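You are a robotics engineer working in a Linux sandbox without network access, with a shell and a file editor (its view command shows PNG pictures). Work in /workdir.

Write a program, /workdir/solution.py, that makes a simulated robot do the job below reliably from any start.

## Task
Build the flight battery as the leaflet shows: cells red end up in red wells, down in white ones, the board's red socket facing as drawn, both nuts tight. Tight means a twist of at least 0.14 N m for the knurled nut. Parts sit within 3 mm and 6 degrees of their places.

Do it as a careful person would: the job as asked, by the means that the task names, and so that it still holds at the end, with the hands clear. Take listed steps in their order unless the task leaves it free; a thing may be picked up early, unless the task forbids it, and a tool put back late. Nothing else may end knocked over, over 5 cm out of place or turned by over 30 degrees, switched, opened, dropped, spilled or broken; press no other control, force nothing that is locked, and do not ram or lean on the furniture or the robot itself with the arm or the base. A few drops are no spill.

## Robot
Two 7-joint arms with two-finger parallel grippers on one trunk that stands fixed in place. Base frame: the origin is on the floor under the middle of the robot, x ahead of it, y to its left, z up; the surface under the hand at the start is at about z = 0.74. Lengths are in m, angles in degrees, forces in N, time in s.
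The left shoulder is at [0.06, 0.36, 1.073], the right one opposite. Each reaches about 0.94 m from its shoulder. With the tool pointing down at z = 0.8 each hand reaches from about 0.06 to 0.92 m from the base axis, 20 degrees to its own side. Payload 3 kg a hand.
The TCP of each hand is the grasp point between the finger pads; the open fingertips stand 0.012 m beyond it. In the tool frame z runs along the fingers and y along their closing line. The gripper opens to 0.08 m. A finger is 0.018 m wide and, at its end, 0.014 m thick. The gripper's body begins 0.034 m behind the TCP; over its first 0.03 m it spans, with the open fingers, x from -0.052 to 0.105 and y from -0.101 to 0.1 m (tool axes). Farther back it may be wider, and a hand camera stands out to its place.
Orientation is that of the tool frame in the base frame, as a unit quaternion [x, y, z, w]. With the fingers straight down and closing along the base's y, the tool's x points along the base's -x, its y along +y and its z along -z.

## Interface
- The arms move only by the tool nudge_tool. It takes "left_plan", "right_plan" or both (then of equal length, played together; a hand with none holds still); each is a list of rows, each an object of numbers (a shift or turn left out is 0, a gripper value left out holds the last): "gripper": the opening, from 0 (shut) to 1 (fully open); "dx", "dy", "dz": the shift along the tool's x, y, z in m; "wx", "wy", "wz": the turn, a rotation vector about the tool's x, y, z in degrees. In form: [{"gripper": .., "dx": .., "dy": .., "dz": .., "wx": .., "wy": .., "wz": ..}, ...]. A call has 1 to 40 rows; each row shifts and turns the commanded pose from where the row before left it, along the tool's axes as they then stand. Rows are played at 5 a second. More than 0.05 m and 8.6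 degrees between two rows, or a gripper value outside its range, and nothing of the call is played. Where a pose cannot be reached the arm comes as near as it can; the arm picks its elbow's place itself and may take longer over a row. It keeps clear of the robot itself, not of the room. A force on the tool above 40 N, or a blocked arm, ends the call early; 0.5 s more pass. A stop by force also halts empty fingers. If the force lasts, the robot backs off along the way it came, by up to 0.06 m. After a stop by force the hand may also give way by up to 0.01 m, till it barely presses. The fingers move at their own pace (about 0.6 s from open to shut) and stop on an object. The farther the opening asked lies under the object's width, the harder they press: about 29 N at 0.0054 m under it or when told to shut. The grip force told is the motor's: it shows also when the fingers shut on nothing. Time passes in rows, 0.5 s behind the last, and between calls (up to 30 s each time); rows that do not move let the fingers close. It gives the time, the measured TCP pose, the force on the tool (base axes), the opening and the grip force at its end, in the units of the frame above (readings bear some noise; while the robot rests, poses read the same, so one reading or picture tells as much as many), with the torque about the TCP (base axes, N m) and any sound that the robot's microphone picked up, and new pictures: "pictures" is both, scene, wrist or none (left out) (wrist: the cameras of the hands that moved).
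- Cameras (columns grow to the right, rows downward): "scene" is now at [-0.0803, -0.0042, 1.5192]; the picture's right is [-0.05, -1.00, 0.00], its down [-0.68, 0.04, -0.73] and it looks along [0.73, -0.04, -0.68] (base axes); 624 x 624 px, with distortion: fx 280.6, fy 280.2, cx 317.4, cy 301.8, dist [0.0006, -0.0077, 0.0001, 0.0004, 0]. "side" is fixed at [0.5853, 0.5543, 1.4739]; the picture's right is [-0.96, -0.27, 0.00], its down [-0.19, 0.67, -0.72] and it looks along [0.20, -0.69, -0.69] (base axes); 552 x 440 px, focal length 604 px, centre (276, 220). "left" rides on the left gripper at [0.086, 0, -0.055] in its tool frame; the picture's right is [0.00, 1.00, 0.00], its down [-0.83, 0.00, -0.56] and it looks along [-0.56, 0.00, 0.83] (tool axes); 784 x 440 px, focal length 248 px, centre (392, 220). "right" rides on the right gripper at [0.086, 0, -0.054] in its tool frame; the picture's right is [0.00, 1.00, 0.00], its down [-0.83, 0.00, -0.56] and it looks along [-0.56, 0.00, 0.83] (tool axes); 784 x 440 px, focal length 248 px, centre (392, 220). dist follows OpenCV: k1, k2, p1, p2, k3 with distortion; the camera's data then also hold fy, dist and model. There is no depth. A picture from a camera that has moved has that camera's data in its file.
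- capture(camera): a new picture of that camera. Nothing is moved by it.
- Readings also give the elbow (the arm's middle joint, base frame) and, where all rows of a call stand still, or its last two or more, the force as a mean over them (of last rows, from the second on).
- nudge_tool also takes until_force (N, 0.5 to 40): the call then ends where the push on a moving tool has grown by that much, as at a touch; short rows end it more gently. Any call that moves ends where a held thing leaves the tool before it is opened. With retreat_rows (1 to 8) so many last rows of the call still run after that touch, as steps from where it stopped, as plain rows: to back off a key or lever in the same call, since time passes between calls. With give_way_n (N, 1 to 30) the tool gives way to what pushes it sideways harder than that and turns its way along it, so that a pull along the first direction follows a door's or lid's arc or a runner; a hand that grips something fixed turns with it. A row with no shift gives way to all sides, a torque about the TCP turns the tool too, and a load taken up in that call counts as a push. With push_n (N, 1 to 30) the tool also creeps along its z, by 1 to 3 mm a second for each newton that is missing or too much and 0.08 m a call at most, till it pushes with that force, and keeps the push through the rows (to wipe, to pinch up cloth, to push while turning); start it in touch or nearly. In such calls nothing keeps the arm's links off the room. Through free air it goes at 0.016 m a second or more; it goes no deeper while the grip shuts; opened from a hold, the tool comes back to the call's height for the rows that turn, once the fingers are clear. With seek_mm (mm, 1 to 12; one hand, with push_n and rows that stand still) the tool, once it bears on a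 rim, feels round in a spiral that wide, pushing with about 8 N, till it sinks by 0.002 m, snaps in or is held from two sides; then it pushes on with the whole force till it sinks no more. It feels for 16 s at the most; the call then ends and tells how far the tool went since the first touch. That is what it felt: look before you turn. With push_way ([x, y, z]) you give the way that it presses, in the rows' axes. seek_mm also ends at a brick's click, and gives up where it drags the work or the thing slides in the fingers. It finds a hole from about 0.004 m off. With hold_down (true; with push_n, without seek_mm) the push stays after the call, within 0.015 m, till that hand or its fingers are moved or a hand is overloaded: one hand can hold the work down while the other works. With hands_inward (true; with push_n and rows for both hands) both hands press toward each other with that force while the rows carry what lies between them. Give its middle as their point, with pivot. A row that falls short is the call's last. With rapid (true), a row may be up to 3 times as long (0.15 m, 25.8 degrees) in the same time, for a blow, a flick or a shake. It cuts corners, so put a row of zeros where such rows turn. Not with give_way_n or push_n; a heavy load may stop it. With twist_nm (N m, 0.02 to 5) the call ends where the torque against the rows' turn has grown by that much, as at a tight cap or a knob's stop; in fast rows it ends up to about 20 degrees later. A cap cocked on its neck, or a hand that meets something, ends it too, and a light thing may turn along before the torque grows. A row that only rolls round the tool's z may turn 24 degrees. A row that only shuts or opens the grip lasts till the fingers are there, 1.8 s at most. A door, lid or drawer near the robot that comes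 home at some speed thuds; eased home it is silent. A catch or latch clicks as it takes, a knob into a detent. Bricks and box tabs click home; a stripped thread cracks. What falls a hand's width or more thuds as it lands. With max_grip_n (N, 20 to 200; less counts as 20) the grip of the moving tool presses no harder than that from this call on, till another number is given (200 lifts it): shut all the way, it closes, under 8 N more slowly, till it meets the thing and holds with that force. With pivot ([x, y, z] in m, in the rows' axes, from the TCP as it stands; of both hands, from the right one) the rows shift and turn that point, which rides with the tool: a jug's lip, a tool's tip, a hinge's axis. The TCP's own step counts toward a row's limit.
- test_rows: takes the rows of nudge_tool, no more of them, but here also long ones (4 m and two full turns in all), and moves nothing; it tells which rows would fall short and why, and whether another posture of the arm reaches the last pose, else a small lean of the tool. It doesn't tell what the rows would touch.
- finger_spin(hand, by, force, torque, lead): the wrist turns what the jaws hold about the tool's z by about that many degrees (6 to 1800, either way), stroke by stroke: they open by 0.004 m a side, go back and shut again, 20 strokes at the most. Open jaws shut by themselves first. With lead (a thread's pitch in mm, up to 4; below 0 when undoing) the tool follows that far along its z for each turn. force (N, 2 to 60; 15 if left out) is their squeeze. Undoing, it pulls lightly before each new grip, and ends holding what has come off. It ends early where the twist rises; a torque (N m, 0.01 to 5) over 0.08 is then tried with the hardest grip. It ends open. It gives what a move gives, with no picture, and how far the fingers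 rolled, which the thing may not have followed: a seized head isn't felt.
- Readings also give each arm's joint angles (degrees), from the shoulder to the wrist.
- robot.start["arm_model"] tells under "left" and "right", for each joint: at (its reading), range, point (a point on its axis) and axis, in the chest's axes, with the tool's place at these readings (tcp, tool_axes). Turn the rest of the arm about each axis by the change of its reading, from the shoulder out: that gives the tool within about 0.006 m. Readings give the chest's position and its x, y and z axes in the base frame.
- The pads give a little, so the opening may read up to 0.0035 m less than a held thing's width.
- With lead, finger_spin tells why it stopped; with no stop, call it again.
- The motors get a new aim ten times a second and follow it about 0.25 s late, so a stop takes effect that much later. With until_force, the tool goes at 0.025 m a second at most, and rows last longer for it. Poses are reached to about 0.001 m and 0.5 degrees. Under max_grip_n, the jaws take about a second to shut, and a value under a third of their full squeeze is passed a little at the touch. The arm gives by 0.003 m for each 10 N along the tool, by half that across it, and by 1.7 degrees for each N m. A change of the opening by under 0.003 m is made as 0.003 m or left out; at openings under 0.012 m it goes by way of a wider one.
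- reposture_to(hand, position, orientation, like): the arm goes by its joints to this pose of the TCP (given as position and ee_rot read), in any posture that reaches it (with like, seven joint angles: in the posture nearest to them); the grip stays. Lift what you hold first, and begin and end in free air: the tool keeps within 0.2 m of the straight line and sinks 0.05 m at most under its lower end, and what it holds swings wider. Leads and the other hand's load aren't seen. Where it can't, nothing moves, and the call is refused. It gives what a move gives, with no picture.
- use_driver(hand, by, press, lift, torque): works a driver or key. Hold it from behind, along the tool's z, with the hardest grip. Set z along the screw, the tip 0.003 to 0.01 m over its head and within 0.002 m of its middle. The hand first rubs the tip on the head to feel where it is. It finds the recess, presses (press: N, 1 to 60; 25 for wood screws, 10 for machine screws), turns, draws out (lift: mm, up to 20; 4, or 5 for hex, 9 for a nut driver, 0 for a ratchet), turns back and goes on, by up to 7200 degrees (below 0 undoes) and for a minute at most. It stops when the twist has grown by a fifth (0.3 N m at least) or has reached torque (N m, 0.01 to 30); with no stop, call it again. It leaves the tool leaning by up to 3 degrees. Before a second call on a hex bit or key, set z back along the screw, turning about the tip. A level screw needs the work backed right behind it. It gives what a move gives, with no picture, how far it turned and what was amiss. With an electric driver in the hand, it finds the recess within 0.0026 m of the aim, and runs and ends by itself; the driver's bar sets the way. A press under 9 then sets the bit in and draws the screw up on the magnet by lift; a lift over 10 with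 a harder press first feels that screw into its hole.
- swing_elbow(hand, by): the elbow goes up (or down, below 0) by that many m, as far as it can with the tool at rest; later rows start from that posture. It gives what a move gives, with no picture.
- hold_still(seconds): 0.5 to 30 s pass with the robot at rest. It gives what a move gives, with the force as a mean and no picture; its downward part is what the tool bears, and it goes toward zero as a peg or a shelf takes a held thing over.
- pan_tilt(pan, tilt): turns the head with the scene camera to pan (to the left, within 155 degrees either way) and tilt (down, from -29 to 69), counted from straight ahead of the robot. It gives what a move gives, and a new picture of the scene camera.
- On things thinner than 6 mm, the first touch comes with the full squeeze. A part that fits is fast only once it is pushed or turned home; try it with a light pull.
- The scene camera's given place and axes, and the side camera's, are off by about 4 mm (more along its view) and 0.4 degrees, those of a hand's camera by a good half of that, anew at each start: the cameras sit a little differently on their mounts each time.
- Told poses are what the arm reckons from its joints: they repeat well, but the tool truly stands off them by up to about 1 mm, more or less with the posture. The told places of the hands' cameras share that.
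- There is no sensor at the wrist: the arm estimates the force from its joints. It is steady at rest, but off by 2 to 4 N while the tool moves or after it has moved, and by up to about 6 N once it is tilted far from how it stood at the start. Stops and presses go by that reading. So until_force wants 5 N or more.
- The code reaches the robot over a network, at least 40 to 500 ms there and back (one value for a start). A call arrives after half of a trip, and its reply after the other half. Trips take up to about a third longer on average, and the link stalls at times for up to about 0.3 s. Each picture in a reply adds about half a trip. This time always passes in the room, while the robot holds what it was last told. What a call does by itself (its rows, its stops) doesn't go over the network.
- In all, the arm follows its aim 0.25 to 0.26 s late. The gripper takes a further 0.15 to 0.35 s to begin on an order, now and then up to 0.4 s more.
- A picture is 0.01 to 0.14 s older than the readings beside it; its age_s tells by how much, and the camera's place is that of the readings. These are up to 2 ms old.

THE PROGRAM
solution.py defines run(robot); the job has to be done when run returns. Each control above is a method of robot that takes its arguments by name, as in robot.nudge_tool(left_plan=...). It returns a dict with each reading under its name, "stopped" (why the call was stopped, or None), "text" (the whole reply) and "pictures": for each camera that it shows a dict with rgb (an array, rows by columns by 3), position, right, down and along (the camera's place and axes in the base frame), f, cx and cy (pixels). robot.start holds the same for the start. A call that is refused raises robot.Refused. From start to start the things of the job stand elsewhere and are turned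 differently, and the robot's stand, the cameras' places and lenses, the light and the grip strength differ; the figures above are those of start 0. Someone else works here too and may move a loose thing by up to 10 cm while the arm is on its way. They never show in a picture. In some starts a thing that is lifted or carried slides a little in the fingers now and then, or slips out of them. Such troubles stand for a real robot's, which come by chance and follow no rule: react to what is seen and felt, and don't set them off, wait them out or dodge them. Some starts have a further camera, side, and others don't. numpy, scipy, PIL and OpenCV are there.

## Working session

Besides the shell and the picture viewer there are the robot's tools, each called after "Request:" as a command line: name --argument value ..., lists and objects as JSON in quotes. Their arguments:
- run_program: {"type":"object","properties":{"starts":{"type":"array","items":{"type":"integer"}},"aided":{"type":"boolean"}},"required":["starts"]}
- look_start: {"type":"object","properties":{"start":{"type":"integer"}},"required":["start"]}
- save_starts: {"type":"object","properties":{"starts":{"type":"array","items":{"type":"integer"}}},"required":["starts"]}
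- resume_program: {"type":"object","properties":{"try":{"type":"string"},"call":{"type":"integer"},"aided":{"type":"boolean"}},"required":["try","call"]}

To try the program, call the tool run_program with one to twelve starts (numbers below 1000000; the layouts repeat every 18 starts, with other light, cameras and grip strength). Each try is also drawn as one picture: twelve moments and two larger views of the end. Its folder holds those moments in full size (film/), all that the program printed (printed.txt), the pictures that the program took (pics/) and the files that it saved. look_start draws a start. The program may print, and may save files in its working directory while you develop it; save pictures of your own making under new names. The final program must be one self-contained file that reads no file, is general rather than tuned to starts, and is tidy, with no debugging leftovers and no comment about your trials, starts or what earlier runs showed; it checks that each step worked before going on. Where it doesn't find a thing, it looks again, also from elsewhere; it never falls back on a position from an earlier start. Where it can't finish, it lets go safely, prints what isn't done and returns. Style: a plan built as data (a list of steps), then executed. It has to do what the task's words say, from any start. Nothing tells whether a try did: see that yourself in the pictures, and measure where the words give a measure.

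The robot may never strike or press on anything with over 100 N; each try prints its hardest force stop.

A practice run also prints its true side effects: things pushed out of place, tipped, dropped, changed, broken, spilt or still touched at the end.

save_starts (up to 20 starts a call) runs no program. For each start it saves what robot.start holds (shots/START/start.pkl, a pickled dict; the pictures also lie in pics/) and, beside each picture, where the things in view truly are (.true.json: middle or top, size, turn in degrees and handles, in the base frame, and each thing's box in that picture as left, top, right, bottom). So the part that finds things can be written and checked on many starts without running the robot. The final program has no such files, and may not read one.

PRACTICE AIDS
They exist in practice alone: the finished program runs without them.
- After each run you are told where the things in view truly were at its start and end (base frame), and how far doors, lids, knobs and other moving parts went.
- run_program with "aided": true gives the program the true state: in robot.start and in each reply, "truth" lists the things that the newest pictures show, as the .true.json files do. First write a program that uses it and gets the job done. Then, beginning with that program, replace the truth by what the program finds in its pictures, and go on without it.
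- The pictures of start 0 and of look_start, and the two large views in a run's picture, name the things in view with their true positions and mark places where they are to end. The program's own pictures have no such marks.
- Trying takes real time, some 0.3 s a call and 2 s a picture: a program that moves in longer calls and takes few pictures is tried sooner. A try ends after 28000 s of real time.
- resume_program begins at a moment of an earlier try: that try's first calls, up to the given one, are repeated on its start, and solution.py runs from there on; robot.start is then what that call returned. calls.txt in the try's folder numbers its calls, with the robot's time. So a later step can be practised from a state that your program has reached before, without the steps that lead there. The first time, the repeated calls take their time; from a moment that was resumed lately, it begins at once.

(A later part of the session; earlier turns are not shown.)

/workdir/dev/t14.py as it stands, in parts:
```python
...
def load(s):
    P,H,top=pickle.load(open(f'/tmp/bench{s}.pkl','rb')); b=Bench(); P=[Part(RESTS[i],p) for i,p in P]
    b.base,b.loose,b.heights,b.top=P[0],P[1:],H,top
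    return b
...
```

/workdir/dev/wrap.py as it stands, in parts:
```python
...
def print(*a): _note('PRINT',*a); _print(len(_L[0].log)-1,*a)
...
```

```bash
cd /workdir/dev; cat > t33.py <<'E'
import pickle,glob,sys,numpy as np
d=sorted(glob.glob('/workdir/runs/%s*'%sys.argv[1]))[-1]
L=pickle.load(open(d+'/log.pkl','rb'))
print(sum('truth' in e for e in L),len(L))
last=None
for i,e in enumerate(L):
    if i<int(sys.argv[2]) or 'truth' not in e: continue
    T=e['truth']; b=[t for t in T if t['name']=='pack base']; n=[t for t in T if t['name']=='knurled nut']
    s=str([t['yaw'] for t in b])+str([(t['yaw'],t['centre'][2]) for t in n])
    if s!=last: print(i,bool(e['pictures']),e['args'].get('twist_nm',''),bool(e['stopped']),s)
    last=s
E
python3 t33.py 020_start6 190; grep STEP ../runs/020_start6/notes.txt | tail -5; ls ../runs | head -20
```

```text
297 297
190 False 0.25 False [89.0][(83.0, 0.821), (5.0, 0.821)]
192 False  False [89.0][(82.0, 0.821), (5.0, 0.821)]
193 False 0.25 False [89.0][(18.0, 0.821), (5.0, 0.821)]
195 False  False [89.0][(18.0, 0.821), (4.0, 0.821)]
196 False 0.25 False [89.0][(-46.0, 0.821), (4.0, 0.821)]
199 False 0.25 False [89.0][(-108.0, 0.82), (4.0, 0.821)]
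202 False 0.25 False [89.0][(-174.0, 0.82), (4.0, 0.821)]
204 False  False [89.0][(-174.0, 0.82), (3.0, 0.821)]
205 False 0.25 False [89.0][(121.0, 0.82), (3.0, 0.821)]
206 False  False [89.0][(122.0, 0.82), (3.0, 0.821)]
207 False  False [89.0][(121.0, 0.82), (3.0, 0.821)]
208 False 0.25 False [89.0][(57.0, 0.82), (3.0, 0.821)]
211 False 0.25 False [89.0][(-6.0, 0.82), (3.0, 0.821)]
212 False  False [90.0][(-6.0, 0.82), (3.0, 0.821)]
213 False  False [89.0][(-6.0, 0.82), (3.0, 0.821)]
214 False 0.25 False [89.0][(-70.0, 0.82), (3.0, 0.821)]
216 False  False [89.0][(-70.0, 0.82), (2.0, 0.821)]
217 False 0.25 False [89.0][(-134.0, 0.82), (2.0, 0.821)]
220 False 0.25 False [89.0][(-178.0, 0.819), (2.0, 0.821)]
223 False 0.25 False [89.0][(163.0, 0.819), (2.0, 0.821)]
226 False 0.25 True [89.0][(160.0, 0.82), (2.0, 0.821)]
228 False  False [89.0][(160.0, 0.819), (2.0, 0.821)]
229 False 0.25 True [88.0][(153.0, 0.819), (1.0, 0.821)]
232 False 0.25 True [88.0][(154.0, 0.82), (1.0, 0.821)]
233 False  False [88.0][(154.0, 0.819), (1.0, 0.821)]
235 False  False [88.0][(151.0, 0.819), (1.0, 0.821)]
237 False  False [88.0][(149.0, 0.819), (1.0, 0.821)]
239 False  False [88.0][(148.0, 0.819), (1.0, 0.821)]
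241 False  False [88.0][(146.0, 0.819), (1.0, 0.821)]
246 False  False [88.0][(146.0, 0.819), (2.0, 0.821)]
258 False  False [87.0][(145.0, 0.819), (2.0, 0.821)]
259 False 0.25 False [88.0][(146.0, 0.819), (-62.0, 0.821)]
261 False  False [88.0][(145.0, 0.819), (-63.0, 0.821)]
262 False 0.25 False [88.0][(146.0, 0.819), (-126.0, 0.82)]
263 False  False [88.0][(145.0, 0.819), (-127.0, 0.82)]
265 False 0.25 False [88.0][(145.0, 0.82), (-178.0, 0.82)]
266 False  False [87.0][(145.0, 0.819), (-178.0, 0.82)]
268 False 0.25 False [88.0][(145.0, 0.82), (118.0, 0.82)]
269 False  False [88.0][(145.0, 0.819), (118.0, 0.82)]
271 False 0.25 True [88.0][(145.0, 0.82), (75.0, 0.82)]
273 False  False [88.0][(145.0, 0.82), (74.0, 0.82)]
274 False 0.25 False [88.0][(145.0, 0.82), (13.0, 0.82)]
275 False  False [88.0][(145.0, 0.82), (14.0, 0.82)]
276 False  False [87.0][(145.0, 0.82), (13.0, 0.82)]
277 False 0.25 True [87.0][(145.0, 0.82), (5.0, 0.82)]
280 False 0.25 True [87.0][(145.0, 0.82), (-20.0, 0.82)]
283 False  False [87.0][(145.0, 0.82), (-63.0, 0.82)]
284 False  False [87.0][(144.0, 0.82), (-63.0, 0.82)]
285 False  False [87.0][(144.0, 0.82), (-78.0, 0.82)]
287 False  False [87.0][(144.0, 0.82), (-98.0, 0.82)]
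289 False  False [87.0][(144.0, 0.82), (-101.0, 0.82)]
290 False  False [87.0][(144.0, 0.82), (-102.0, 0.82)]
293 False  False [87.0][(144.0, 0.82), (-101.0, 0.82)]
 144 STEP nut 2 on its stud t 382.8 real 301
 155 STEP run nut 2 down t 411.9 real 321
 179 STEP tighten nut 1 t 484.0 real 390
 248 STEP tighten nut 2 t 663.9 real 663
 296 STEP hands clear t 787.0 real 814
001_start0
003_start1
004_start12
005_start12
006_start12
007_start12
008_start12
009_start12
010_start12
011_start12
012_start12
013_start12
014_start12
015_start30
016_start36
016_start37
016_start38
016_start39
016_start40
016_start41
```

```bash
cd /workdir/dev; cat > t34.py <<'E'
import pickle,glob,sys,numpy as np
np.set_printoptions(suppress=True,precision=2,linewidth=200)
d=sorted(glob.glob('/workdir/runs/%s*'%sys.argv[1]))[-1]
L=pickle.load(open(d+'/log.pkl','rb'))
def nut(e,h):
    n=min([t for t in e['truth'] if t['name']=='knurled nut'],key=lambda t:np.linalg.norm(np.array(t['centre'])-e[h+'_position'])); return n
for i,e in enumerate(L):
    if 'twist_nm' in e['args']:
        h='left' if 'left_plan' in e['args'] else 'right'; o='right' if h=='left' else 'left'
        c=np.array(nut(e,h)['centre'])
        def M(e,k): return e[k+'_wrist_torque'][2]+np.cross(np.array(e[k+'_position'])-c,e[k+'_contact_force'])[2]
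        print(i,h[0],'turned %4.0f'%((nut(L[i-1],h)['yaw']-nut(e,h)['yaw']+90)%360-90),int(bool(e['stopped'])),'holder %5.2f (before %5.2f open %5.2f)'%(M(e,o),M(L[i-1],o),M(L[i+1],o)),'turner %5.2f (before %5.2f open %5.2f)'%(M(e,h),M(L[i-1],h),M(L[i+1],h)))
E
python3 t34.py 020_start6
```

```text
190 r turned   64 0 holder  0.15 (before  0.09 open  0.15) turner  0.02 (before -0.06 open  0.01)
193 r turned   64 0 holder  0.13 (before  0.22 open  0.14) turner  0.00 (before -0.13 open  0.01)
196 r turned   64 0 holder  0.36 (before  0.16 open  0.32) turner -0.10 (before -0.08 open -0.11)
199 r turned   62 0 holder  0.29 (before  0.34 open  0.38) turner  0.05 (before -0.12 open  0.06)
202 r turned   66 0 holder  0.29 (before  0.31 open  0.38) turner -0.05 (before -0.17 open -0.06)
205 r turned   65 0 holder  0.32 (before  0.35 open  0.31) turner -0.08 (before -0.04 open -0.06)
208 r turned   64 0 holder  0.31 (before  0.30 open  0.31) turner  0.00 (before -0.21 open  0.02)
211 r turned   63 0 holder  0.26 (before  0.27 open  0.35) turner -0.19 (before  0.09 open -0.18)
214 r turned   64 0 holder  0.33 (before  0.39 open  0.43) turner -0.03 (before -0.05 open -0.03)
217 r turned   64 0 holder  0.41 (before  0.45 open  0.46) turner -0.01 (before -0.01 open -0.05)
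220 r turned   44 0 holder  0.15 (before  0.42 open  0.21) turner -0.13 (before -0.10 open -0.15)
223 r turned   19 0 holder  0.24 (before  0.27 open  0.29) turner  0.04 (before -0.09 open -0.08)
226 r turned    3 1 holder  0.32 (before  0.18 open  0.32) turner -0.13 (before -0.09 open -0.11)
229 r turned    7 1 holder  0.10 (before  0.28 open  0.14) turner  0.02 (before -0.06 open -0.00)
232 r turned   -1 1 holder  0.12 (before -0.04 open  0.13) turner -0.18 (before -0.06 open -0.12)
259 l turned   64 0 holder -0.24 (before -0.21 open -0.29) turner -0.04 (before  0.13 open -0.02)
262 l turned   63 0 holder -0.20 (before -0.30 open -0.23) turner -0.16 (before -0.08 open -0.13)
265 l turned   51 0 holder -0.08 (before -0.09 open -0.22) turner -0.03 (before -0.09 open -0.01)
268 l turned   64 0 holder -0.28 (before -0.21 open -0.21) turner  0.01 (before -0.13 open -0.05)
271 l turned   43 1 holder -0.11 (before -0.25 open -0.08) turner -0.05 (before -0.15 open -0.04)
274 l turned   61 0 holder -0.17 (before -0.12 open -0.00) turner  0.11 (before -0.01 open -0.02)
277 l turned    8 1 holder -0.08 (before -0.20 open -0.14) turner  0.01 (before -0.17 open -0.02)
280 l turned   25 1 holder -0.19 (before -0.11 open -0.26) turner -0.08 (before -0.11 open -0.10)
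```

```bash
cd /workdir/dev; cat > t35.py <<'E'
"""per nut: true turn in the run-down and in each short stroke"""
import pickle,glob,sys,numpy as np
for d in sorted(sum((glob.glob('/workdir/runs/%s*'%a) for a in sys.argv[1:]),[])):
    L=pickle.load(open(d+'/log.pkl','rb'))
    if 'truth' not in L[0]: continue
    def rel(e,c):
        n=min([t for t in e['truth'] if t['name']=='knurled nut'],key=lambda t:np.linalg.norm(np.array(t['centre'])-c)); b=[t for t in e['truth'] if t['name']=='pack base']
        return n['yaw']-(b[0]['yaw'] if b else 0)
    S={'left':[],'right':[]}
    for i,e in enumerate(L):
        for h in S:
            rows=e['args'].get(h+'_plan',[])
            if rows and set(rows[0])=={'wz','dz'} and rows[0]['wz']>0:
                cmd=sum(r.get('wz',0) for r in rows if r.get('wz',0)>0); c=np.array(e[h+'_position'])
                try: S[h].append((cmd,(rel(L[i-1],c)-rel(e,c)+40)%360-40,'twist_nm' in e['args'],bool(e['stopped'])))
                except Exception: pass
    for h,s in S.items():
        if s: print(d.split('_')[-1],h[0],'long %4.0f/%4.0f'%(sum(t for c,t,_,_ in s if c>100),sum(c for c,t,_,_ in s if c>100)),'total %4.0f'%sum(t for c,t,_,_ in s),' '.join('%.0f%s'%(t,'*' if st else '' if tw else '.') for c,t,tw,st in s if c<100))
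E
python3 t35.py 019 020
```

```text
start1 l long 1621/1620 total 2343 64 65 66 64 65 61 66 65 65 54 62* 15 2 -2* 3 2* -2* 3. 2. 1. 1.
start1 r long 1620/1620 total 2133 64 65 61 58 63 49 62 18* 27 12 13 7 1 1 3 0 1 1* 0 0 0* 0 1 1* -1 1 1* 0* 0 1* 0. 1. 1. 1.
start2 l long 1621/1620 total 1621 
start2 r long 1621/1620 total 2328 63 67 64 64 61 64 64 64 64 57 46 17 1 2 1 1 1 1 0 1 2 0 0* -1* 2 -2* 2. 0. 1. 0.
start4 l long 1621/1620 total 1971 64 64 63* -10* 23* 62. 44. 25. 15.
start4 r long 1617/1620 total 2339 65 64 61 63 65 64 64 63 65 64 44 25 5* 1* 0* 3. 2. 2. 2.
start10 l long 1622/1620 total 2341 63 64 63 64 64 64 65 64 63 63 55 15* 3* 1* 3. 2. 1. 2.
start10 r long 1614/1620 total 2097 63 55 64 64 49 63 43* 35 17* 16 5 1 1 1* 1* 0* 2. 2. 0. 1.
start11 l long 1619/1620 total 2326 65 59 67 67 64 63 61 66 65 64 38* 12 3 2 3* 3* -9* 7. 3. 2. 2.
start11 r long 1624/1620 total 2127 66 64 48 64 47 64 38 -4* 41 33 15 11 10* 1 3* 0* 1. 0. 0. 1.
start13 l long 1629/1620 total 2082 65 63 47 27* 8* 63 44 35 17* 16* 10* 28. 5. 6. 19.
start13 r long 1622/1620 total 2330 67 64 64 58 69 65 63 65 58 65 40 14 3* 0* 4 0* 3. 3. 2. 1.
start14 l long 1617/1620 total 2351 65 64 64 62 66 64 65 64 64 64 47 22* 5* 4 2 1 1 1 -3* -2* 2 2 1 1* 0* 2 0* 2. 1. 2. 1.
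start14 r long 1618/1620 total 2100 64 65 50 63 46 36 37 28* 27 11* 9 4* 10 5 8 6* 4* 0* 2. 4. 2. 1.
start15 l long 1608/1620 total 1965 63 62* 53 62* 43* 36. 19. 16. 3.
start15 r long 1618/1620 total 2334 62 66 63 65 64 64 64 64 64 57 59 9 0* 4 3 3 2 -1* 1 -2* -3* 3. 2. 2. 1.
start16 l long 1620/1620 total 2347 63 64 64 64 61 64 65 64 60 64 60 19* 3* 1* 4. 2. 2. 3.
start16 r long 1614/1620 total 2123 65 64 49 63 48 65* 20* 53 30 13 11 5* 4* 5* 4. 6. 3. 1.
start17 l long 1619/1620 total 1619 
start5 l long 1619/1620 total 2093 65 64 50 64 45 54 34* 50* 29* 6. 5. 3. 5.
start5 r long 1622/1620 total 2321 66 66 67 68 67 66 66 66 66 60 34 -3* 5 -4* 0* 4. 2. 1. 2.
start6 l long 1615/1620 total 2077 65 63 51 65 43* 61 8* 25* 43. 15. 20. 3.
start6 r long 1618/1620 total 2337 64 64 64 62 66 65 64 63 64 64 44 19 3* 6* -1* 3. 2. 1. 2.
start7 l long 1614/1620 total 2331 63 64 64 64 61 66 64 63 63 64 54* 17 -1* 2 -4* 2 2 2 0 0 2 1* 2 -1* 0* 1. 1. 1. 0.
start7 r long 1621/1620 total 2044 65 65 50 65 28* 50 28* 35* 8. 16. 11. 2.
start8 l long 1616/1620 total 2087 65 64 46 57* 37* 49 36 30* 14 11 17 4 8 18 8* 1* 2* 2. 2. 0. 0.
start8 r long 1618/1620 total 2339 62 63 57 63 64 62 54 65 64 63 52 20* 11* 5 1 2 2 0 1 1* 2 -1* 2 -1* 1* 2. 2. 1. 1.
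start9 l long 1620/1620 total 2342 65 64 64 64 65 63 65 61 64 64 47 15* 9* 6* 3. 1. 1. 1.
start9 r long 1620/1620 total 2117 60 64 64 49 64 48 63 -12* 48 -2* 12 7* 4* 6. 6. 2. 14.
```

```bash
cd /workdir/dev; cat > t36.py <<'E'
import pickle,glob,sys,numpy as np
d=sorted(glob.glob('/workdir/runs/%s*'%sys.argv[1]))[-1]
L=pickle.load(open(d+'/log.pkl','rb'))
last=None
for i,e in enumerate(L):
    if i<int(sys.argv[2]) or 'truth' not in e: continue
    T=e['truth']
    def f(n): return ' '.join('%s/%d/%d'%(','.join('%.0f'%(z*1000) for z in (t['foot_top_z'][0],t['centre'][2],t['foot_top_z'][1])),t['tilt'],t['yaw']) if n=='knurled nut' else '%s/%d'%(','.join('%.0f'%(z*1000) for z in (t['foot_top_z'][0],t['centre'][2],t['foot_top_z'][1])),t['tilt']) for t in T if t['name']==n)
    s='base %s spacer %s board %s nuts %s'%(f('pack base'),f('cell spacer'),f('contact board'),f('knurled nut'))
    cells=[t['foot_top_z'][1] for t in T if t['name']=='flight cell']
    if s!=last and any(set(r)=={'wz','dz'} for h in('left','right') for r in e['args'].get(h+'_plan',[])): print(i,s,np.round(np.array(cells)*1000-800).astype(int))
    last=s
E
python3 t36.py 020_start10 150; cat ../runs/020_start10/printed.txt; ls ../runs/020_start10; grep -l finger_spin ../runs/*/calls.txt
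```

```text
166 base 740,780,820/0 spacer 800,806,811/0 board 811,820,828/0 nuts 817,824,830/0/-53 740,746,753/0/-7 [10 10 10 10 10 10]
169 base 740,780,820/0 spacer 800,806,811/0 board 811,820,828/0 nuts 817,823,830/0/36 740,746,753/0/-7 [10 10 10 10 10 10]
172 base 740,780,820/0 spacer 800,806,811/0 board 811,820,828/0 nuts 816,823,829/0/126 740,746,753/0/-7 [10 10 10 10 10 10]
175 base 740,780,820/0 spacer 800,806,811/0 board 811,820,828/0 nuts 816,822,829/0/-145 740,746,753/0/-7 [10 10 10 10 10 10]
178 base 740,780,820/0 spacer 800,806,811/0 board 811,820,828/0 nuts 815,822,828/0/-54 740,746,753/0/-7 [10 10 10 10 10 10]
181 base 740,780,820/0 spacer 800,806,811/0 board 811,820,828/0 nuts 814,821,827/0/35 740,746,753/0/-7 [10 10 10 10 10 10]
216 base 740,780,820/0 spacer 800,806,811/0 board 811,820,828/0 nuts 814,821,827/0/35 817,824,830/0/168 [10 10 10 10 10 10]
219 base 740,780,820/0 spacer 800,806,811/0 board 811,820,828/0 nuts 814,821,827/0/35 817,823,830/0/-103 [10 10 10 10 10 10]
222 base 740,780,820/0 spacer 800,806,811/0 board 811,820,828/0 nuts 814,821,827/0/35 816,823,829/0/-6 [10 10 10 10 10 10]
225 base 740,780,820/0 spacer 800,806,811/0 board 811,820,828/0 nuts 814,821,827/0/35 815,822,828/0/84 [10 10 10 10 10 10]
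228 base 740,780,820/0 spacer 800,806,811/0 board 811,820,828/0 nuts 814,821,827/0/35 815,821,828/0/175 [10 10 10 10 10 10]
231 base 740,780,820/0 spacer 800,806,811/0 board 811,820,828/0 nuts 814,821,827/0/34 814,821,827/0/-95 [10 10 10 10 10 10]
243 base 740,780,821/0 spacer 800,806,811/0 board 811,820,828/0 nuts 814,821,827/0/-32 814,821,827/0/-95 [10 10 10 10 10 10]
246 base 740,780,821/0 spacer 800,806,811/0 board 811,820,828/0 nuts 814,821,827/0/-96 814,821,827/0/-95 [10 10 10 10 10 10]
249 base 740,780,821/0 spacer 800,806,811/0 board 811,820,828/0 nuts 814,821,827/0/-160 814,821,827/0/-95 [10 10 10 10 10 10]
252 base 740,780,821/0 spacer 800,806,811/0 board 811,820,828/0 nuts 814,820,827/0/135 814,821,827/0/-96 [10 10 10 10 10 10]
255 base 740,780,821/0 spacer 800,806,811/0 board 811,820,828/0 nuts 814,820,827/0/71 814,821,827/0/-96 [10 10 10 10 10 10]
258 base 740,780,821/0 spacer 800,806,811/0 board 811,820,828/0 nuts 814,820,827/0/6 814,821,827/0/-96 [10 10 10 10 10 10]
261 base 740,780,821/0 spacer 800,806,812/0 board 811,820,829/0 nuts 814,820,827/0/-58 814,821,827/0/-96 [10 10 10 10 10 10]
264 base 740,780,821/0 spacer 800,806,812/0 board 811,820,829/0 nuts 813,820,826/0/-122 814,821,827/0/-96 [10 10 10 10 10 10]
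267 base 740,780,821/0 spacer 800,806,813/1 board 811,820,830/1 nuts 813,820,826/0/176 814,821,827/0/-96 [10 10 10 10 10 10]
270 base 740,780,821/0 spacer 799,806,813/1 board 811,820,830/1 nuts 813,820,826/0/112 814,821,827/0/-96 [10 10 10 10 10 10]
273 base 740,780,821/0 spacer 799,806,813/1 board 811,820,830/1 nuts 813,819,826/0/56 814,821,827/0/-96 [10 10 10 10 10 10]
276 base 740,780,821/0 spacer 799,806,813/1 board 811,820,830/1 nuts 813,819,826/0/41 814,821,827/0/-97 [10 10 10 10 10 10]
279 base 740,780,821/0 spacer 799,806,813/1 board 811,820,830/1 nuts 813,819,826/0/38 814,821,827/0/-97 [10 10 10 10 10 10]
282 base 740,780,821/0 spacer 799,806,813/1 board 811,820,830/1 nuts 813,819,826/0/37 814,821,827/0/-97 [10 10 10 10 10 10]
285 base 740,780,820/0 spacer 799,806,813/1 board 811,820,830/1 nuts 813,819,826/0/34 814,821,827/0/-97 [10 10 10 10 10 10]
287 base 740,780,821/0 spacer 799,806,813/1 board 810,820,830/1 nuts 813,819,826/0/32 814,821,827/0/-98 [10 10 10 10 10 10]
289 base 740,780,821/0 spacer 799,806,813/1 board 811,820,830/1 nuts 813,819,826/0/31 814,821,827/0/-98 [10 10 10 10 10 10]
291 base 740,780,821/0 spacer 799,806,813/1 board 810,820,830/1 nuts 813,819,826/0/30 814,821,827/0/-98 [10 10 10 10 10 10]
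309 base 740,780,821/0 spacer 799,806,812/1 board 811,820,829/1 nuts 813,819,826/0/30 814,821,827/0/-162 [10 10 10 10 10 10]
312 base 740,780,820/0 spacer 799,806,812/1 board 811,820,829/1 nuts 813,819,826/0/30 814,821,827/0/143 [10 10 10 10 10 10]
315 base 740,780,821/0 spacer 799,806,812/1 board 811,820,829/1 nuts 813,819,826/0/30 814,820,827/0/79 [10 10 10 10 10 10]
318 base 740,780,821/0 spacer 799,806,812/1 board 811,820,829/1 nuts 813,819,826/0/31 814,820,827/0/15 [10 10 10 10 10 10]
321 base 740,780,821/0 spacer 799,806,812/1 board 811,820,829/1 nuts 813,820,826/0/31 814,820,827/0/-34 [10 10 10 10 10 10]
324 base 740,780,820/0 spacer 799,806,812/1 board 811,820,829/1 nuts 813,820,826/0/31 813,820,827/0/-98 [10 10 10 10 10 10]
327 base 740,780,820/0 spacer 799,806,812/1 board 811,820,829/1 nuts 813,820,826/0/31 813,820,826/0/-141 [10 10 10 10 10 10]
330 base 740,780,820/0 spacer 799,806,812/0 board 811,820,829/0 nuts 813,820,826/0/31 813,820,826/0/-176 [10 10 10 10 10 10]
333 base 740,780,821/0 spacer 799,806,812/0 board 811,820,829/0 nuts 813,820,826/0/31 813,820,826/0/166 [10 10 10 10 10 10]
336 base 740,780,821/0 spacer 799,806,812/0 board 811,820,829/0 nuts 813,820,826/0/31 813,820,826/0/150 [10 10 10 10 10 10]
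339 base 740,780,820/0 spacer 799,806,812/0 board 811,820,829/0 nuts 813,820,826/0/31 813,820,826/0/145 [10 10 10 10 10 10]
342 base 740,780,821/0 spacer 799,806,812/1 board 811,820,829/1 nuts 813,820,826/0/31 813,820,826/0/144 [10 10 10 10 10 10]
345 base 740,780,821/0 spacer 800,806,812/0 board 811,820,829/0 nuts 813,820,826/0/31 813,820,826/0/143 [10 10 10 10 10 10]
348 base 740,780,821/0 spacer 800,806,812/0 board 811,820,829/0 nuts 813,820,826/0/31 813,820,826/0/142 [10 10 10 10 10 10]
351 base 740,780,821/0 spacer 800,806,812/0 board 811,820,829/0 nuts 813,820,826/0/31 813,820,826/0/141 [10 10 10 10 10 10]
357 base 740,780,821/0 spacer 800,806,812/0 board 811,820,829/0 nuts 813,820,826/0/31 813,820,826/0/139 [10 10 10 10 10 10]
359 base 740,780,821/0 spacer 800,806,812/0 board 811,820,829/0 nuts 813,820,826/0/31 813,820,826/0/137 [10 10 10 10 10 10]
361 base 740,780,821/0 spacer 800,806,812/0 board 811,820,829/0 nuts 813,820,826/0/31 813,820,826/0/137 [10 10 10 10 10 10]
363 base 740,780,821/0 spacer 800,806,812/0 board 811,820,829/0 nuts 813,820,826/0/31 813,820,826/0/136 [10 10 10 10 10 10]
29 cell red end up in the well at (-24, -17.5): the cell doesn't go home
143 nut 1 on its stud: the fingers missed the nut
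188 nut 2 on its stud: the base is not where it was
370 The flight battery is built.
calls.txt
film
film.png
log.pkl
notes.txt
pics
printed.txt
solution.py
states.pkl
../runs/009_start12/calls.txt
../runs/011_start12/calls.txt
../runs/012_start12/calls.txt
../runs/013_start12/calls.txt
../runs/014_start12/calls.txt
```

```bash
cd /workdir/runs; for r in 009 011 012 013 014 015; do echo "== $r"; tail -n 22 ${r}_start*/printed.txt | cut -c1-210; done | head -130
```

```text
== 009
   | stopped in row 6 (right hand): the force on the tool changed by as much as was asked; the commanded pose now lies on the row's line, as far along as the tool got
[{'name': 'knurled nut', 'centre': [0.601, -0.091, 0.824], 'size': [0.019, 0.02, 0.013], 'yaw': -158.0, 'tilt': 0, 'foot_top_z': [0.818, 0.831]}, {'name': 'knurled nut', 'centre': [0.674, -0.291, 0.746], 'size'
spin r [0.5994, -0.0923, 0.8321] F [1.1, 2.0, -0.3] T [0.05, -0.09, -0.1] w 0.0307 0.1 None 249.0
   | fingers rolled: 720.0
   | strokes: 6
[0.033, 0.999, -0.002, -0.004]
[{'name': 'knurled nut', 'centre': [0.599, -0.092, 0.823], 'size': [0.019, 0.02, 0.013], 'yaw': -165.0, 'tilt': 0, 'foot_top_z': [0.816, 0.829]}, {'name': 'knurled nut', 'centre': [0.674, -0.291, 0.746], 'size'
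spin r [0.5983, -0.0928, 0.831] F [0.1, 1.9, -0.4] T [-0.09, -0.27, 0.04] w 0.0296 0.0 None 300.0
   | fingers rolled: 720.0
   | strokes: 6
[0.04, 0.999, -0.002, -0.007]
[{'name': 'knurled nut', 'centre': [0.599, -0.093, 0.821], 'size': [0.019, 0.02, 0.013], 'yaw': -166.0, 'tilt': 0, 'foot_top_z': [0.815, 0.828]}, {'name': 'knurled nut', 'centre': [0.674, -0.291, 0.746], 'size'
spin r [0.5976, -0.0945, 0.8288] F [1.0, 0.9, -0.6] T [-0.24, 0.0, 0.06] w 0.0296 0.2 None 350.1
   | fingers rolled: 720.0
   | strokes: 6
[0.044, 0.999, -0.009, -0.004]
[{'name': 'knurled nut', 'centre': [0.598, -0.095, 0.82], 'size': [0.019, 0.02, 0.013], 'yaw': -167.0, 'tilt': 0, 'foot_top_z': [0.813, 0.826]}, {'name': 'knurled nut', 'centre': [0.674, -0.291, 0.746], 'size':
spin r [0.596, -0.0953, 0.8292] F [1.4, 1.8, 1.3] T [-0.23, 0.2, -0.03] w 0.0302 0.0 None 410.6
   | fingers rolled: 720.0
   | strokes: 7
[-0.46, 0.888, -0.009, -0.007]
[{'name': 'knurled nut', 'centre': [0.596, -0.097, 0.818], 'size': [0.019, 0.02, 0.013], 'yaw': -135.0, 'tilt': 0, 'foot_top_z': [0.812, 0.825]}, {'name': 'knurled nut', 'centre': [0.674, -0.291, 0.746], 'size'
== 011
   | strokes: 4
      pack [0.606, -0.04, 0.78] -92 0 [0.74, 0.82] | cont [0.606, -0.04, 0.82] -92 0 [0.811, 0.828] | knur [0.605, -0.088, 0.823] 2 0 [0.817, 0.83] | knur [0.608, 0.008, 0.82] 15 0 [0.814, 0.827]
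 err [ 0.1  0.1 -0.1] [0. 0. 0.] r [0.6079, 0.007, 0.8699] F [2.0, 1.6, -2.0] T [-0.13, 0.12, -0.15] w 0.0312 0.1 None 363.2
 err [-0.3  0.7 -0.5] [ 0.23  0.   -0.11] r [0.6047, -0.0873, 0.8695] F [0.6, 2.6, -1.3] T [-0.19, -0.08, 0.08] w 0.0312 0.0 None 365.6
 err [-0.2  0.1 -1.1] [0.11 0.   0.11] r [0.6048, -0.0879, 0.8299] F [0.1, 0.6, -0.2] T [-0.07, -0.1, 0.09] w 0.0312 0.1 None 367.4
spin r [0.6026, -0.09, 0.8295] F [0.3, 0.5, 0.2] T [0.0, 0.1, -0.18] w 0.0315 0.0 None 406.9
   | fingers rolled: 540.0
   | strokes: 5
      pack [0.605, -0.042, 0.78] -92 0 [0.74, 0.82] | cont [0.605, -0.042, 0.82] -92 0 [0.811, 0.828] | knur [0.603, -0.09, 0.822] -177 0 [0.815, 0.828] | knur [0.606, 0.006, 0.82] 15 0 [0.814, 0.827]
spin r [0.602, -0.0912, 0.8295] F [0.4, 0.6, 0.3] T [0.04, -0.08, -0.01] w 0.0312 0.1 None 446.9
   | fingers rolled: 540.0
   | strokes: 5
      pack [0.604, -0.044, 0.78] -94 0 [0.74, 0.82] | cont [0.604, -0.044, 0.82] -94 0 [0.811, 0.828] | knur [0.601, -0.092, 0.821] 4 0 [0.814, 0.827] | knur [0.607, 0.004, 0.82] 13 0 [0.814, 0.827]
spin r [0.598, -0.0934, 0.8284] F [0.2, 1.4, -1.4] T [-0.35, -0.17, -0.09] w 0.0307 0.0 None 487.0
   | fingers rolled: 540.0
   | strokes: 5
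      pack [0.603, -0.046, 0.78] -96 0 [0.74, 0.82] | cont [0.603, -0.046, 0.82] -96 1 [0.811, 0.829] | knur [0.598, -0.094, 0.82] -162 0 [0.813, 0.826] | knur [0.608, 0.002, 0.82] 11 0 [0.814, 0.827]
spin r [0.5963, -0.0942, 0.83] F [0.9, 1.7, -0.4] T [-0.08, -0.04, 0.06] w 0.0299 0.0 the twist at the wrist rose to the torque asked for 515.4
   | fingers rolled: 153.0
   | strokes: 4
   | stopped: the twist at the wrist rose to the torque asked for
      pack [0.624, -0.055, 0.78] -125 0 [0.74, 0.82] | cont [0.624, -0.055, 0.82] -125 1 [0.811, 0.829] | knur [0.596, -0.094, 0.82] 144 0 [0.813, 0.826] | knur [0.652, -0.015, 0.82] -19 0 [0.814, 0.827]
== 012
37.1 0.23 [1.0, 0.7, -1.2] [-1.1, 2.8, -0.7] None None []
31.2 0.13 [0.5, 2.6, 0.4] [-1.0, 2.5, -0.8] None None []
25.0 -0.05 [2.2, 1.6, 0.9] [-0.7, 2.0, -0.8] 130.0 None []
grip r [0.5958, -0.0942, 0.8291] F [1.5, 1.1, 0.9] T [-0.01, 0.22, -0.1] w 0.0281 0.0 None 564.2
      pack [0.624, -0.055, 0.78] -125 0 [0.74, 0.82] | cont [0.624, -0.056, 0.82] -125 1 [0.811, 0.829] | knur [0.596, -0.094, 0.82] 130 0 [0.813, 0.826] | knur [0.651, -0.016, 0.82] -19 0 [0.814, 0.827]
turn -60 r [0.5959, -0.0944, 0.8293] F [-0.1, 0.5, -0.6] T [-0.13, -0.25, 0.09] w 0.0281 0.0 None 565.8
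      yaw 85.1
grip r [0.5958, -0.0945, 0.8292] F [0.5, 2.1, 0.1] T [-0.3, 0.02, 0.12] w 0.019 23.2 None 567.1
78.8 0.11 [0.6, 2.3, -0.4] [-2.0, 2.5, -0.8] 130.0 None []
73.2 0.01 [-0.9, 1.1, 0.7] [-2.0, 3.0, -0.9] None None []
67.2 0.31 [-2.5, 2.3, 0.8] [-1.4, 2.4, -0.8] None None []
60.7 0.06 [0.8, 1.4, 0.5] [-1.5, 2.4, -0.8] 129.0 None []
54.8 0.04 [-0.8, 2.8, 0.7] [-1.4, 1.9, -1.0] None None []
48.9 -0.09 [-5.9, 1.5, 2.8] [-2.2, 3.0, -0.9] None None []
42.7 -0.07 [-0.5, 1.1, -0.7] [-3.4, 2.5, -0.9] 130.0 None []
37.2 0.01 [-0.2, 2.2, -0.1] [-3.5, 2.3, -0.6] None None []
31.1 0.38 [-0.5, 2.7, -1.3] [-2.9, 1.7, -0.8] None None []
25.0 0.12 [0.4, 2.3, 0.1] [-2.8, 1.9, -0.7] 127.0 None []
grip r [0.596, -0.0939, 0.8292] F [0.8, 1.7, -0.1] T [-0.1, 0.03, 0.03] w 0.0281 0.0 None 581.4
      pack [0.623, -0.055, 0.78] -125 0 [0.74, 0.82] | cont [0.624, -0.056, 0.82] -125 1 [0.811, 0.829] | knur [0.596, -0.094, 0.82] 127 0 [0.813, 0.826] | knur [0.651, -0.016, 0.82] -19 0 [0.814, 0.827]
turn -60 r [0.5955, -0.0941, 0.8291] F [2.3, 1.5, 0.6] T [-0.03, 0.09, -0.02] w 0.0281 0.1 None 582.9
      yaw 85.2
== 013
>> 0.8268 4 drop 0.09 (126.0, -125.0)
 err [ 0.2 -0.3  0.3] [0.09 0.24 0.06] r [0.5962, -0.0945, 0.8271] F [-0.4, 1.6, -2.2] T [-0.06, -0.23, -0.02] w 0.0281 0.1 None 636.1
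grip r [0.5963, -0.0944, 0.8272] F [-0.6, 1.9, -1.9] T [-0.11, -0.23, -0.05] w 0.0192 22.4 None 637.5
turn 60 r [0.5958, -0.0939, 0.8271] F [-1.0, 1.8, 0.4] T [-0.17, -0.04, 0.21] w 0.019 23.2 None 641.2
      yaw 25.0
grip r [0.5959, -0.0941, 0.8271] F [0.5, 1.7, -1.3] T [-0.3, -0.06, 0.13] w 0.0281 0.0 None 642.9
>> 0.8268 4 drop 0.08 (124.0, -126.0)
 err [-0.1 -0.2  0.4] [ 0.16 -0.01  0.06] r [0.5959, -0.0944, 0.8272] F [1.5, 2.4, -0.8] T [-0.16, -0.01, 0.12] w 0.0281 0.1 None 646.6
grip r [0.5956, -0.0944, 0.8272] F [1.3, 2.3, -0.5] T [-0.26, 0.13, 0.1] w 0.0192 22.8 None 648.0
turn 60 r [0.5959, -0.0943, 0.827] F [-1.6, 1.8, 0.3] T [-0.28, -0.31, -0.06] w 0.019 23.0 None 649.3
      yaw 24.8
grip r [0.596, -0.0942, 0.8271] F [-0.5, 0.5, 0.3] T [-0.28, -0.31, -0.11] w 0.0281 0.2 None 650.7
>> 0.8268 20 drop 0.05 (124.0, -125.0)
 err [ 0.   0.  -0.4] [ 0.    0.   -0.08] r [0.596, -0.0942, 0.8271] F [1.7, 0.4, -0.6] T [-0.07, -0.07, 0.22] w 0.0281 0.1 None 653.6
spin r [0.595, -0.0946, 0.8278] F [0.8, 1.3, 1.0] T [-0.3, -0.18, 0.06] w 0.0307 0.0 None 659.8
   | fingers rolled: 25.0
   | strokes: 1
>> (122.0, -126.0) 29.79608998412611
spin r [0.5949, -0.0936, 0.8278] F [0.0, 1.2, -1.4] T [-0.03, -0.29, 0.07] w 0.0302 0.0 None 666.7
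   | fingers rolled: 25.0
   | strokes: 1
>> (122.0, -126.0) 4.9303543785448705
== 014
(128.0, -125.0)
0.15 free 48(0.02 0.2) *8(0.00 0.3) 48(0.01 0.4) 48(0.01 0.3) 48(0.00 0.3) *34(0.00 0.1)
0.15 grip *7(0.01 0.5) *12(0.05 0.6) *3(-0.11 0.3) *6(0.13 1.1) *4(0.01 0.8) *8(0.00 0.9)
(133.0, -125.0)
0.2 free 47(0.06 0.2) 47(0.00 0.9) 48(0.00 0.2) 48(0.00 0.1) 48(0.01 0.2) *7(0.00 1.3)
0.2 grip *6(-0.05 0.3) *47(0.02 1.3) *7(-0.08 0.1) *4(-0.05 0.6) *5(-0.02 0.2) *6(0.00 0.3)
(134.0, -124.0)
0.25 free 48(-0.01 0.2) 48(0.00 0.3) 48(-0.03 0.1) *22(0.00 0.4) 48(0.05 0.3) 48(-0.06 0.6)
0.25 grip *4(0.01 1.3) 47(0.11 0.4) *8(0.01 0.2) *5(-0.09 0.3) *6(0.01 0.6) *8(0.06 0.6)
(134.0, -124.0)
0.3 free 48(0.01 0.6) 48(0.05 0.6) 47(0.00 1.8) 48(-0.02 1.2) 48(-0.02 0.5) 48(0.01 0.3)
0.3 grip *9(0.09 0.5) *5(-0.09 0.5) *8(0.05 0.2) 47(0.23 0.6) *24(-0.06 0.2) *7(0.02 1.3)
(132.0, -124.0)
0.35 free 48(0.00 0.2) 48(0.00 0.2) 48(0.07 0.9) 48(0.00 0.4) 48(0.00 0.4) 47(0.01 0.0)
0.35 grip 48(0.14 0.0) *8(-0.03 0.4) 47(0.09 0.7) 48(0.11 0.7) *9(-0.03 0.4) 47(0.06 0.6)
(128.0, -126.0)
0.4 free 48(0.00 0.2) 48(-0.02 1.1) 48(0.00 0.4) 48(0.01 0.6) 48(0.00 0.3) 48(0.01 0.2)
0.4 grip *11(-0.02 0.3) *11(-0.03 0.8) 47(0.13 0.5) 48(0.11 0.6) 47(0.05 0.2) 48(0.03 0.6)
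(126.0, -126.0)
0.5 free 48(-0.01 1.0) 48(0.00 0.4) 48(0.00 0.3) 48(0.01 0.2) 48(-0.01 0.7) 48(0.02 0.1)
0.5 grip 48(0.06 0.6) 47(-0.02 1.5) 48(-0.04 0.9) 48(0.04 0.4) 47(-0.01 0.4) 48(-0.07 0.7)
(125.0, -125.0)
== 015
grip l [0.6636, 0.1454, 0.8053] F [0.1, -0.8, -0.9] T [0.15, -0.13, 0.01] w 0.0304 0.1 None 150.6
 err [1.  0.5 2.2] [-0.03 -0.09 -0.17] l [0.664, 0.1465, 0.8822] F [-0.9, 0.8, -1.7] T [-0.01, -0.21, -0.01] w 0.0304 0.0 None 151.7
 err [ 0.7 -0.1  2.2] [-0.06 -0.28 -0.15] l [0.6797, 0.1069, 0.8822] F [2.1, -1.1, 0.6] T [0.26, 0.15, -0.05] w 0.0304 0.0 None 152.8
 err [ 0.7 -0.8  2.2] [-0.08 -0.17 -0.15] l [0.6797, 0.1062, 0.8042] F [0.0, -0.2, -2.1] T [0.14, -0.08, 0.05] w 0.0304 0.1 None 154.7
grip l [0.6796, 0.1062, 0.8043] F [0.0, -0.2, -2.0] T [0.14, -0.09, 0.06] w 0.0172 32.2 None 155.9
 err [ 0.7 -0.6  2.3] [-0.08 -0.17 -0.15] l [0.6797, 0.1064, 0.8143] F [1.9, 0.0, -1.9] T [0.07, 0.18, 0.05] w 0.0172 32.3 None 157.7
 err [ 0.9 -0.6  1.8] [-0.08 -0.17 -0.15] l [0.6799, 0.1064, 0.8918] F [1.2, -0.9, -2.8] T [0.12, 0.01, -0.03] w 0.0172 31.6 None 160.2
[([0.68, 0.107, 0.864], 179)] [0.6799 0.1064 0.8918]
 err [ 0.2 -0.7  2. ] [-0.06 -0.28 -0.15] l [0.6792, 0.1063, 0.832] F [0.4, -1.4, -1.8] T [0.18, -0.01, 0.01] w 0.0172 31.7 None 161.8
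 err [ 0.5 -0.4  2.6] [-0.08 -0.17 -0.15] l [0.6795, 0.1066, 0.8056] F [0.4, -1.4, -0.8] T [0.22, -0.07, 0.18] w 0.0172 32.2 None 163.9
grip l [0.6795, 0.1064, 0.8055] F [0.3, -1.2, -1.5] T [0.21, -0.14, 0.17] w 0.0302 0.0 None 165.2
 err [ 0.3 -0.3  2.3] [-0.08 -0.17 -0.15] l [0.6793, 0.1067, 0.8823] F [2.6, -0.2, -3.2] T [0.13, 0.14, 0.05] w 0.0302 0.1 None 166.4
 err [ 0.  -0.9  3.2] [-0.3  -0.1  -0.18] l [0.701, 0.1621, 0.8832] F [0.8, -2.1, -0.2] T [0.22, -0.04, 0.13] w 0.0302 0.0 None 167.5
 err [ 0.2  0.9 -0.6] [0.09 0.02 0.13] l [0.7012, 0.1639, 0.8014] F [-0.8, -3.5, -0.6] T [0.44, -0.28, 0.17] w 0.0302 0.1 None 169.5
```

```bash
cd /workdir/runs; grep -h "pick.*board\|measure . board" 019_start4/notes.txt 020_start14/notes.txt | cut -c1-200; python3 - <<'E'
import re,glob,numpy as np
for f in sorted(glob.glob('/workdir/runs/0[12][890]_*/notes.txt')):
    for l in open(f):
        m=re.search(r'measure . (\w+) q(\S+) n\d+ \[.*?\] moved \[(.*?)\] \[(.*?)\]',l)
        if m:
            d=np.array(m[3].split(),float); r=np.array(m[4].split(),float)
            if np.linalg.norm(d)>2.8 or np.linalg.norm(r)>4: print(f.split('/')[-2],l.strip()[:190])
E
```

```text
 112  pick right board yaw 90 pitch 0 w 23.2 N 26.8
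 113   measure r board q0.64 n82 [-0.3  0.1 17.7] moved [-0.2  0.1  0.7] [-0.2 -0.2  0. ] z 832.7 ERR [-0.1 -0.6] foot -0.3 yaw 90.0 tilt 0
 115   measure r board q0.66 n85 [-0.3  0.  21.7] moved [-0.  -0.1  4.1] [ 1.4 -0.1 -0.3] z 821.8 ERR [0.2 0.2] foot 1.8 yaw 89.0 tilt 2
 109  pick right board yaw 270 pitch -16 w 23.3 N 30.1
 110   measure r board q0.08 n10 [ 5.4 -0.  17.5] moved [0. 0. 0.] [0. 0. 0.] z 834.4 ERR [-0.5 -0.3] foot 6.4 yaw -91.0 tilt 2
 124  pick right board yaw 270 pitch 0 w 23.3 N 30.1
 125   measure r board q0.64 n81 [-0.1  0.1 16.7] moved [ 0.4 -0.  -0.2] [ 0.1  0.3 -0.1] z 833.8 ERR [-0.2 -0.1] foot -0.2 yaw -91.0 tilt 0
 127   measure r board q0.67 n85 [-0.   0.  16.6] moved [ 0.  -0.  -0.1] [-0.2 -0.2 -0.1] z 825.9 ERR [0.7 0.4] foot 0.9 yaw -90.0 tilt 1
019_start4 91   measure r cell q0.84 n77 [ 2.4 -0.2 28.2] moved [1.7 0.  2.3] [ 0.7 -0.1 -0. ] z 865.2 ERR [-0.5 -0.3] foot -0.3 yaw 116.0 tilt 179
019_start4 115   measure r board q0.66 n85 [-0.3  0.  21.7] moved [-0.  -0.1  4.1] [ 1.4 -0.1 -0.3] z 821.8 ERR [0.2 0.2] foot 1.8 yaw 89.0 tilt 2
020_start11 75   measure l cell q0.65 n58 [ 9.2  0.3 26.8] moved [-2.2  0.2  1.8] [-0.   1.9 -0. ] z 949.9 ERR [ 3.1 -1.4] foot -18.6 yaw 179.0 tilt 90
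020_start11 83   measure r cell q0.70 n63 [ 3.5  0.1 26.3] moved [ 4.3 -0.1  0.5] [-0.3 -0.3 -0. ] z 867.1 ERR [-0.3 -0.8] foot 1.6 yaw -59.0 tilt 178
020_start14 88   measure r cell q0.68 n63 [ 3.1  0.3 26.4] moved [2.8 0.2 0.8] [1.1 0.3 0. ] z 866.0 ERR [ 0.3 -1.1] foot 1.5 yaw -95.0 tilt 179
020_start7 84   measure r cell q0.68 n63 [ 2.3  0.3 26.9] moved [2.6 0.1 1.4] [ 0.7  0.1 -0. ] z 865.1 ERR [-0.5 -0.2] foot 0.6 yaw -158.0 tilt 180
```

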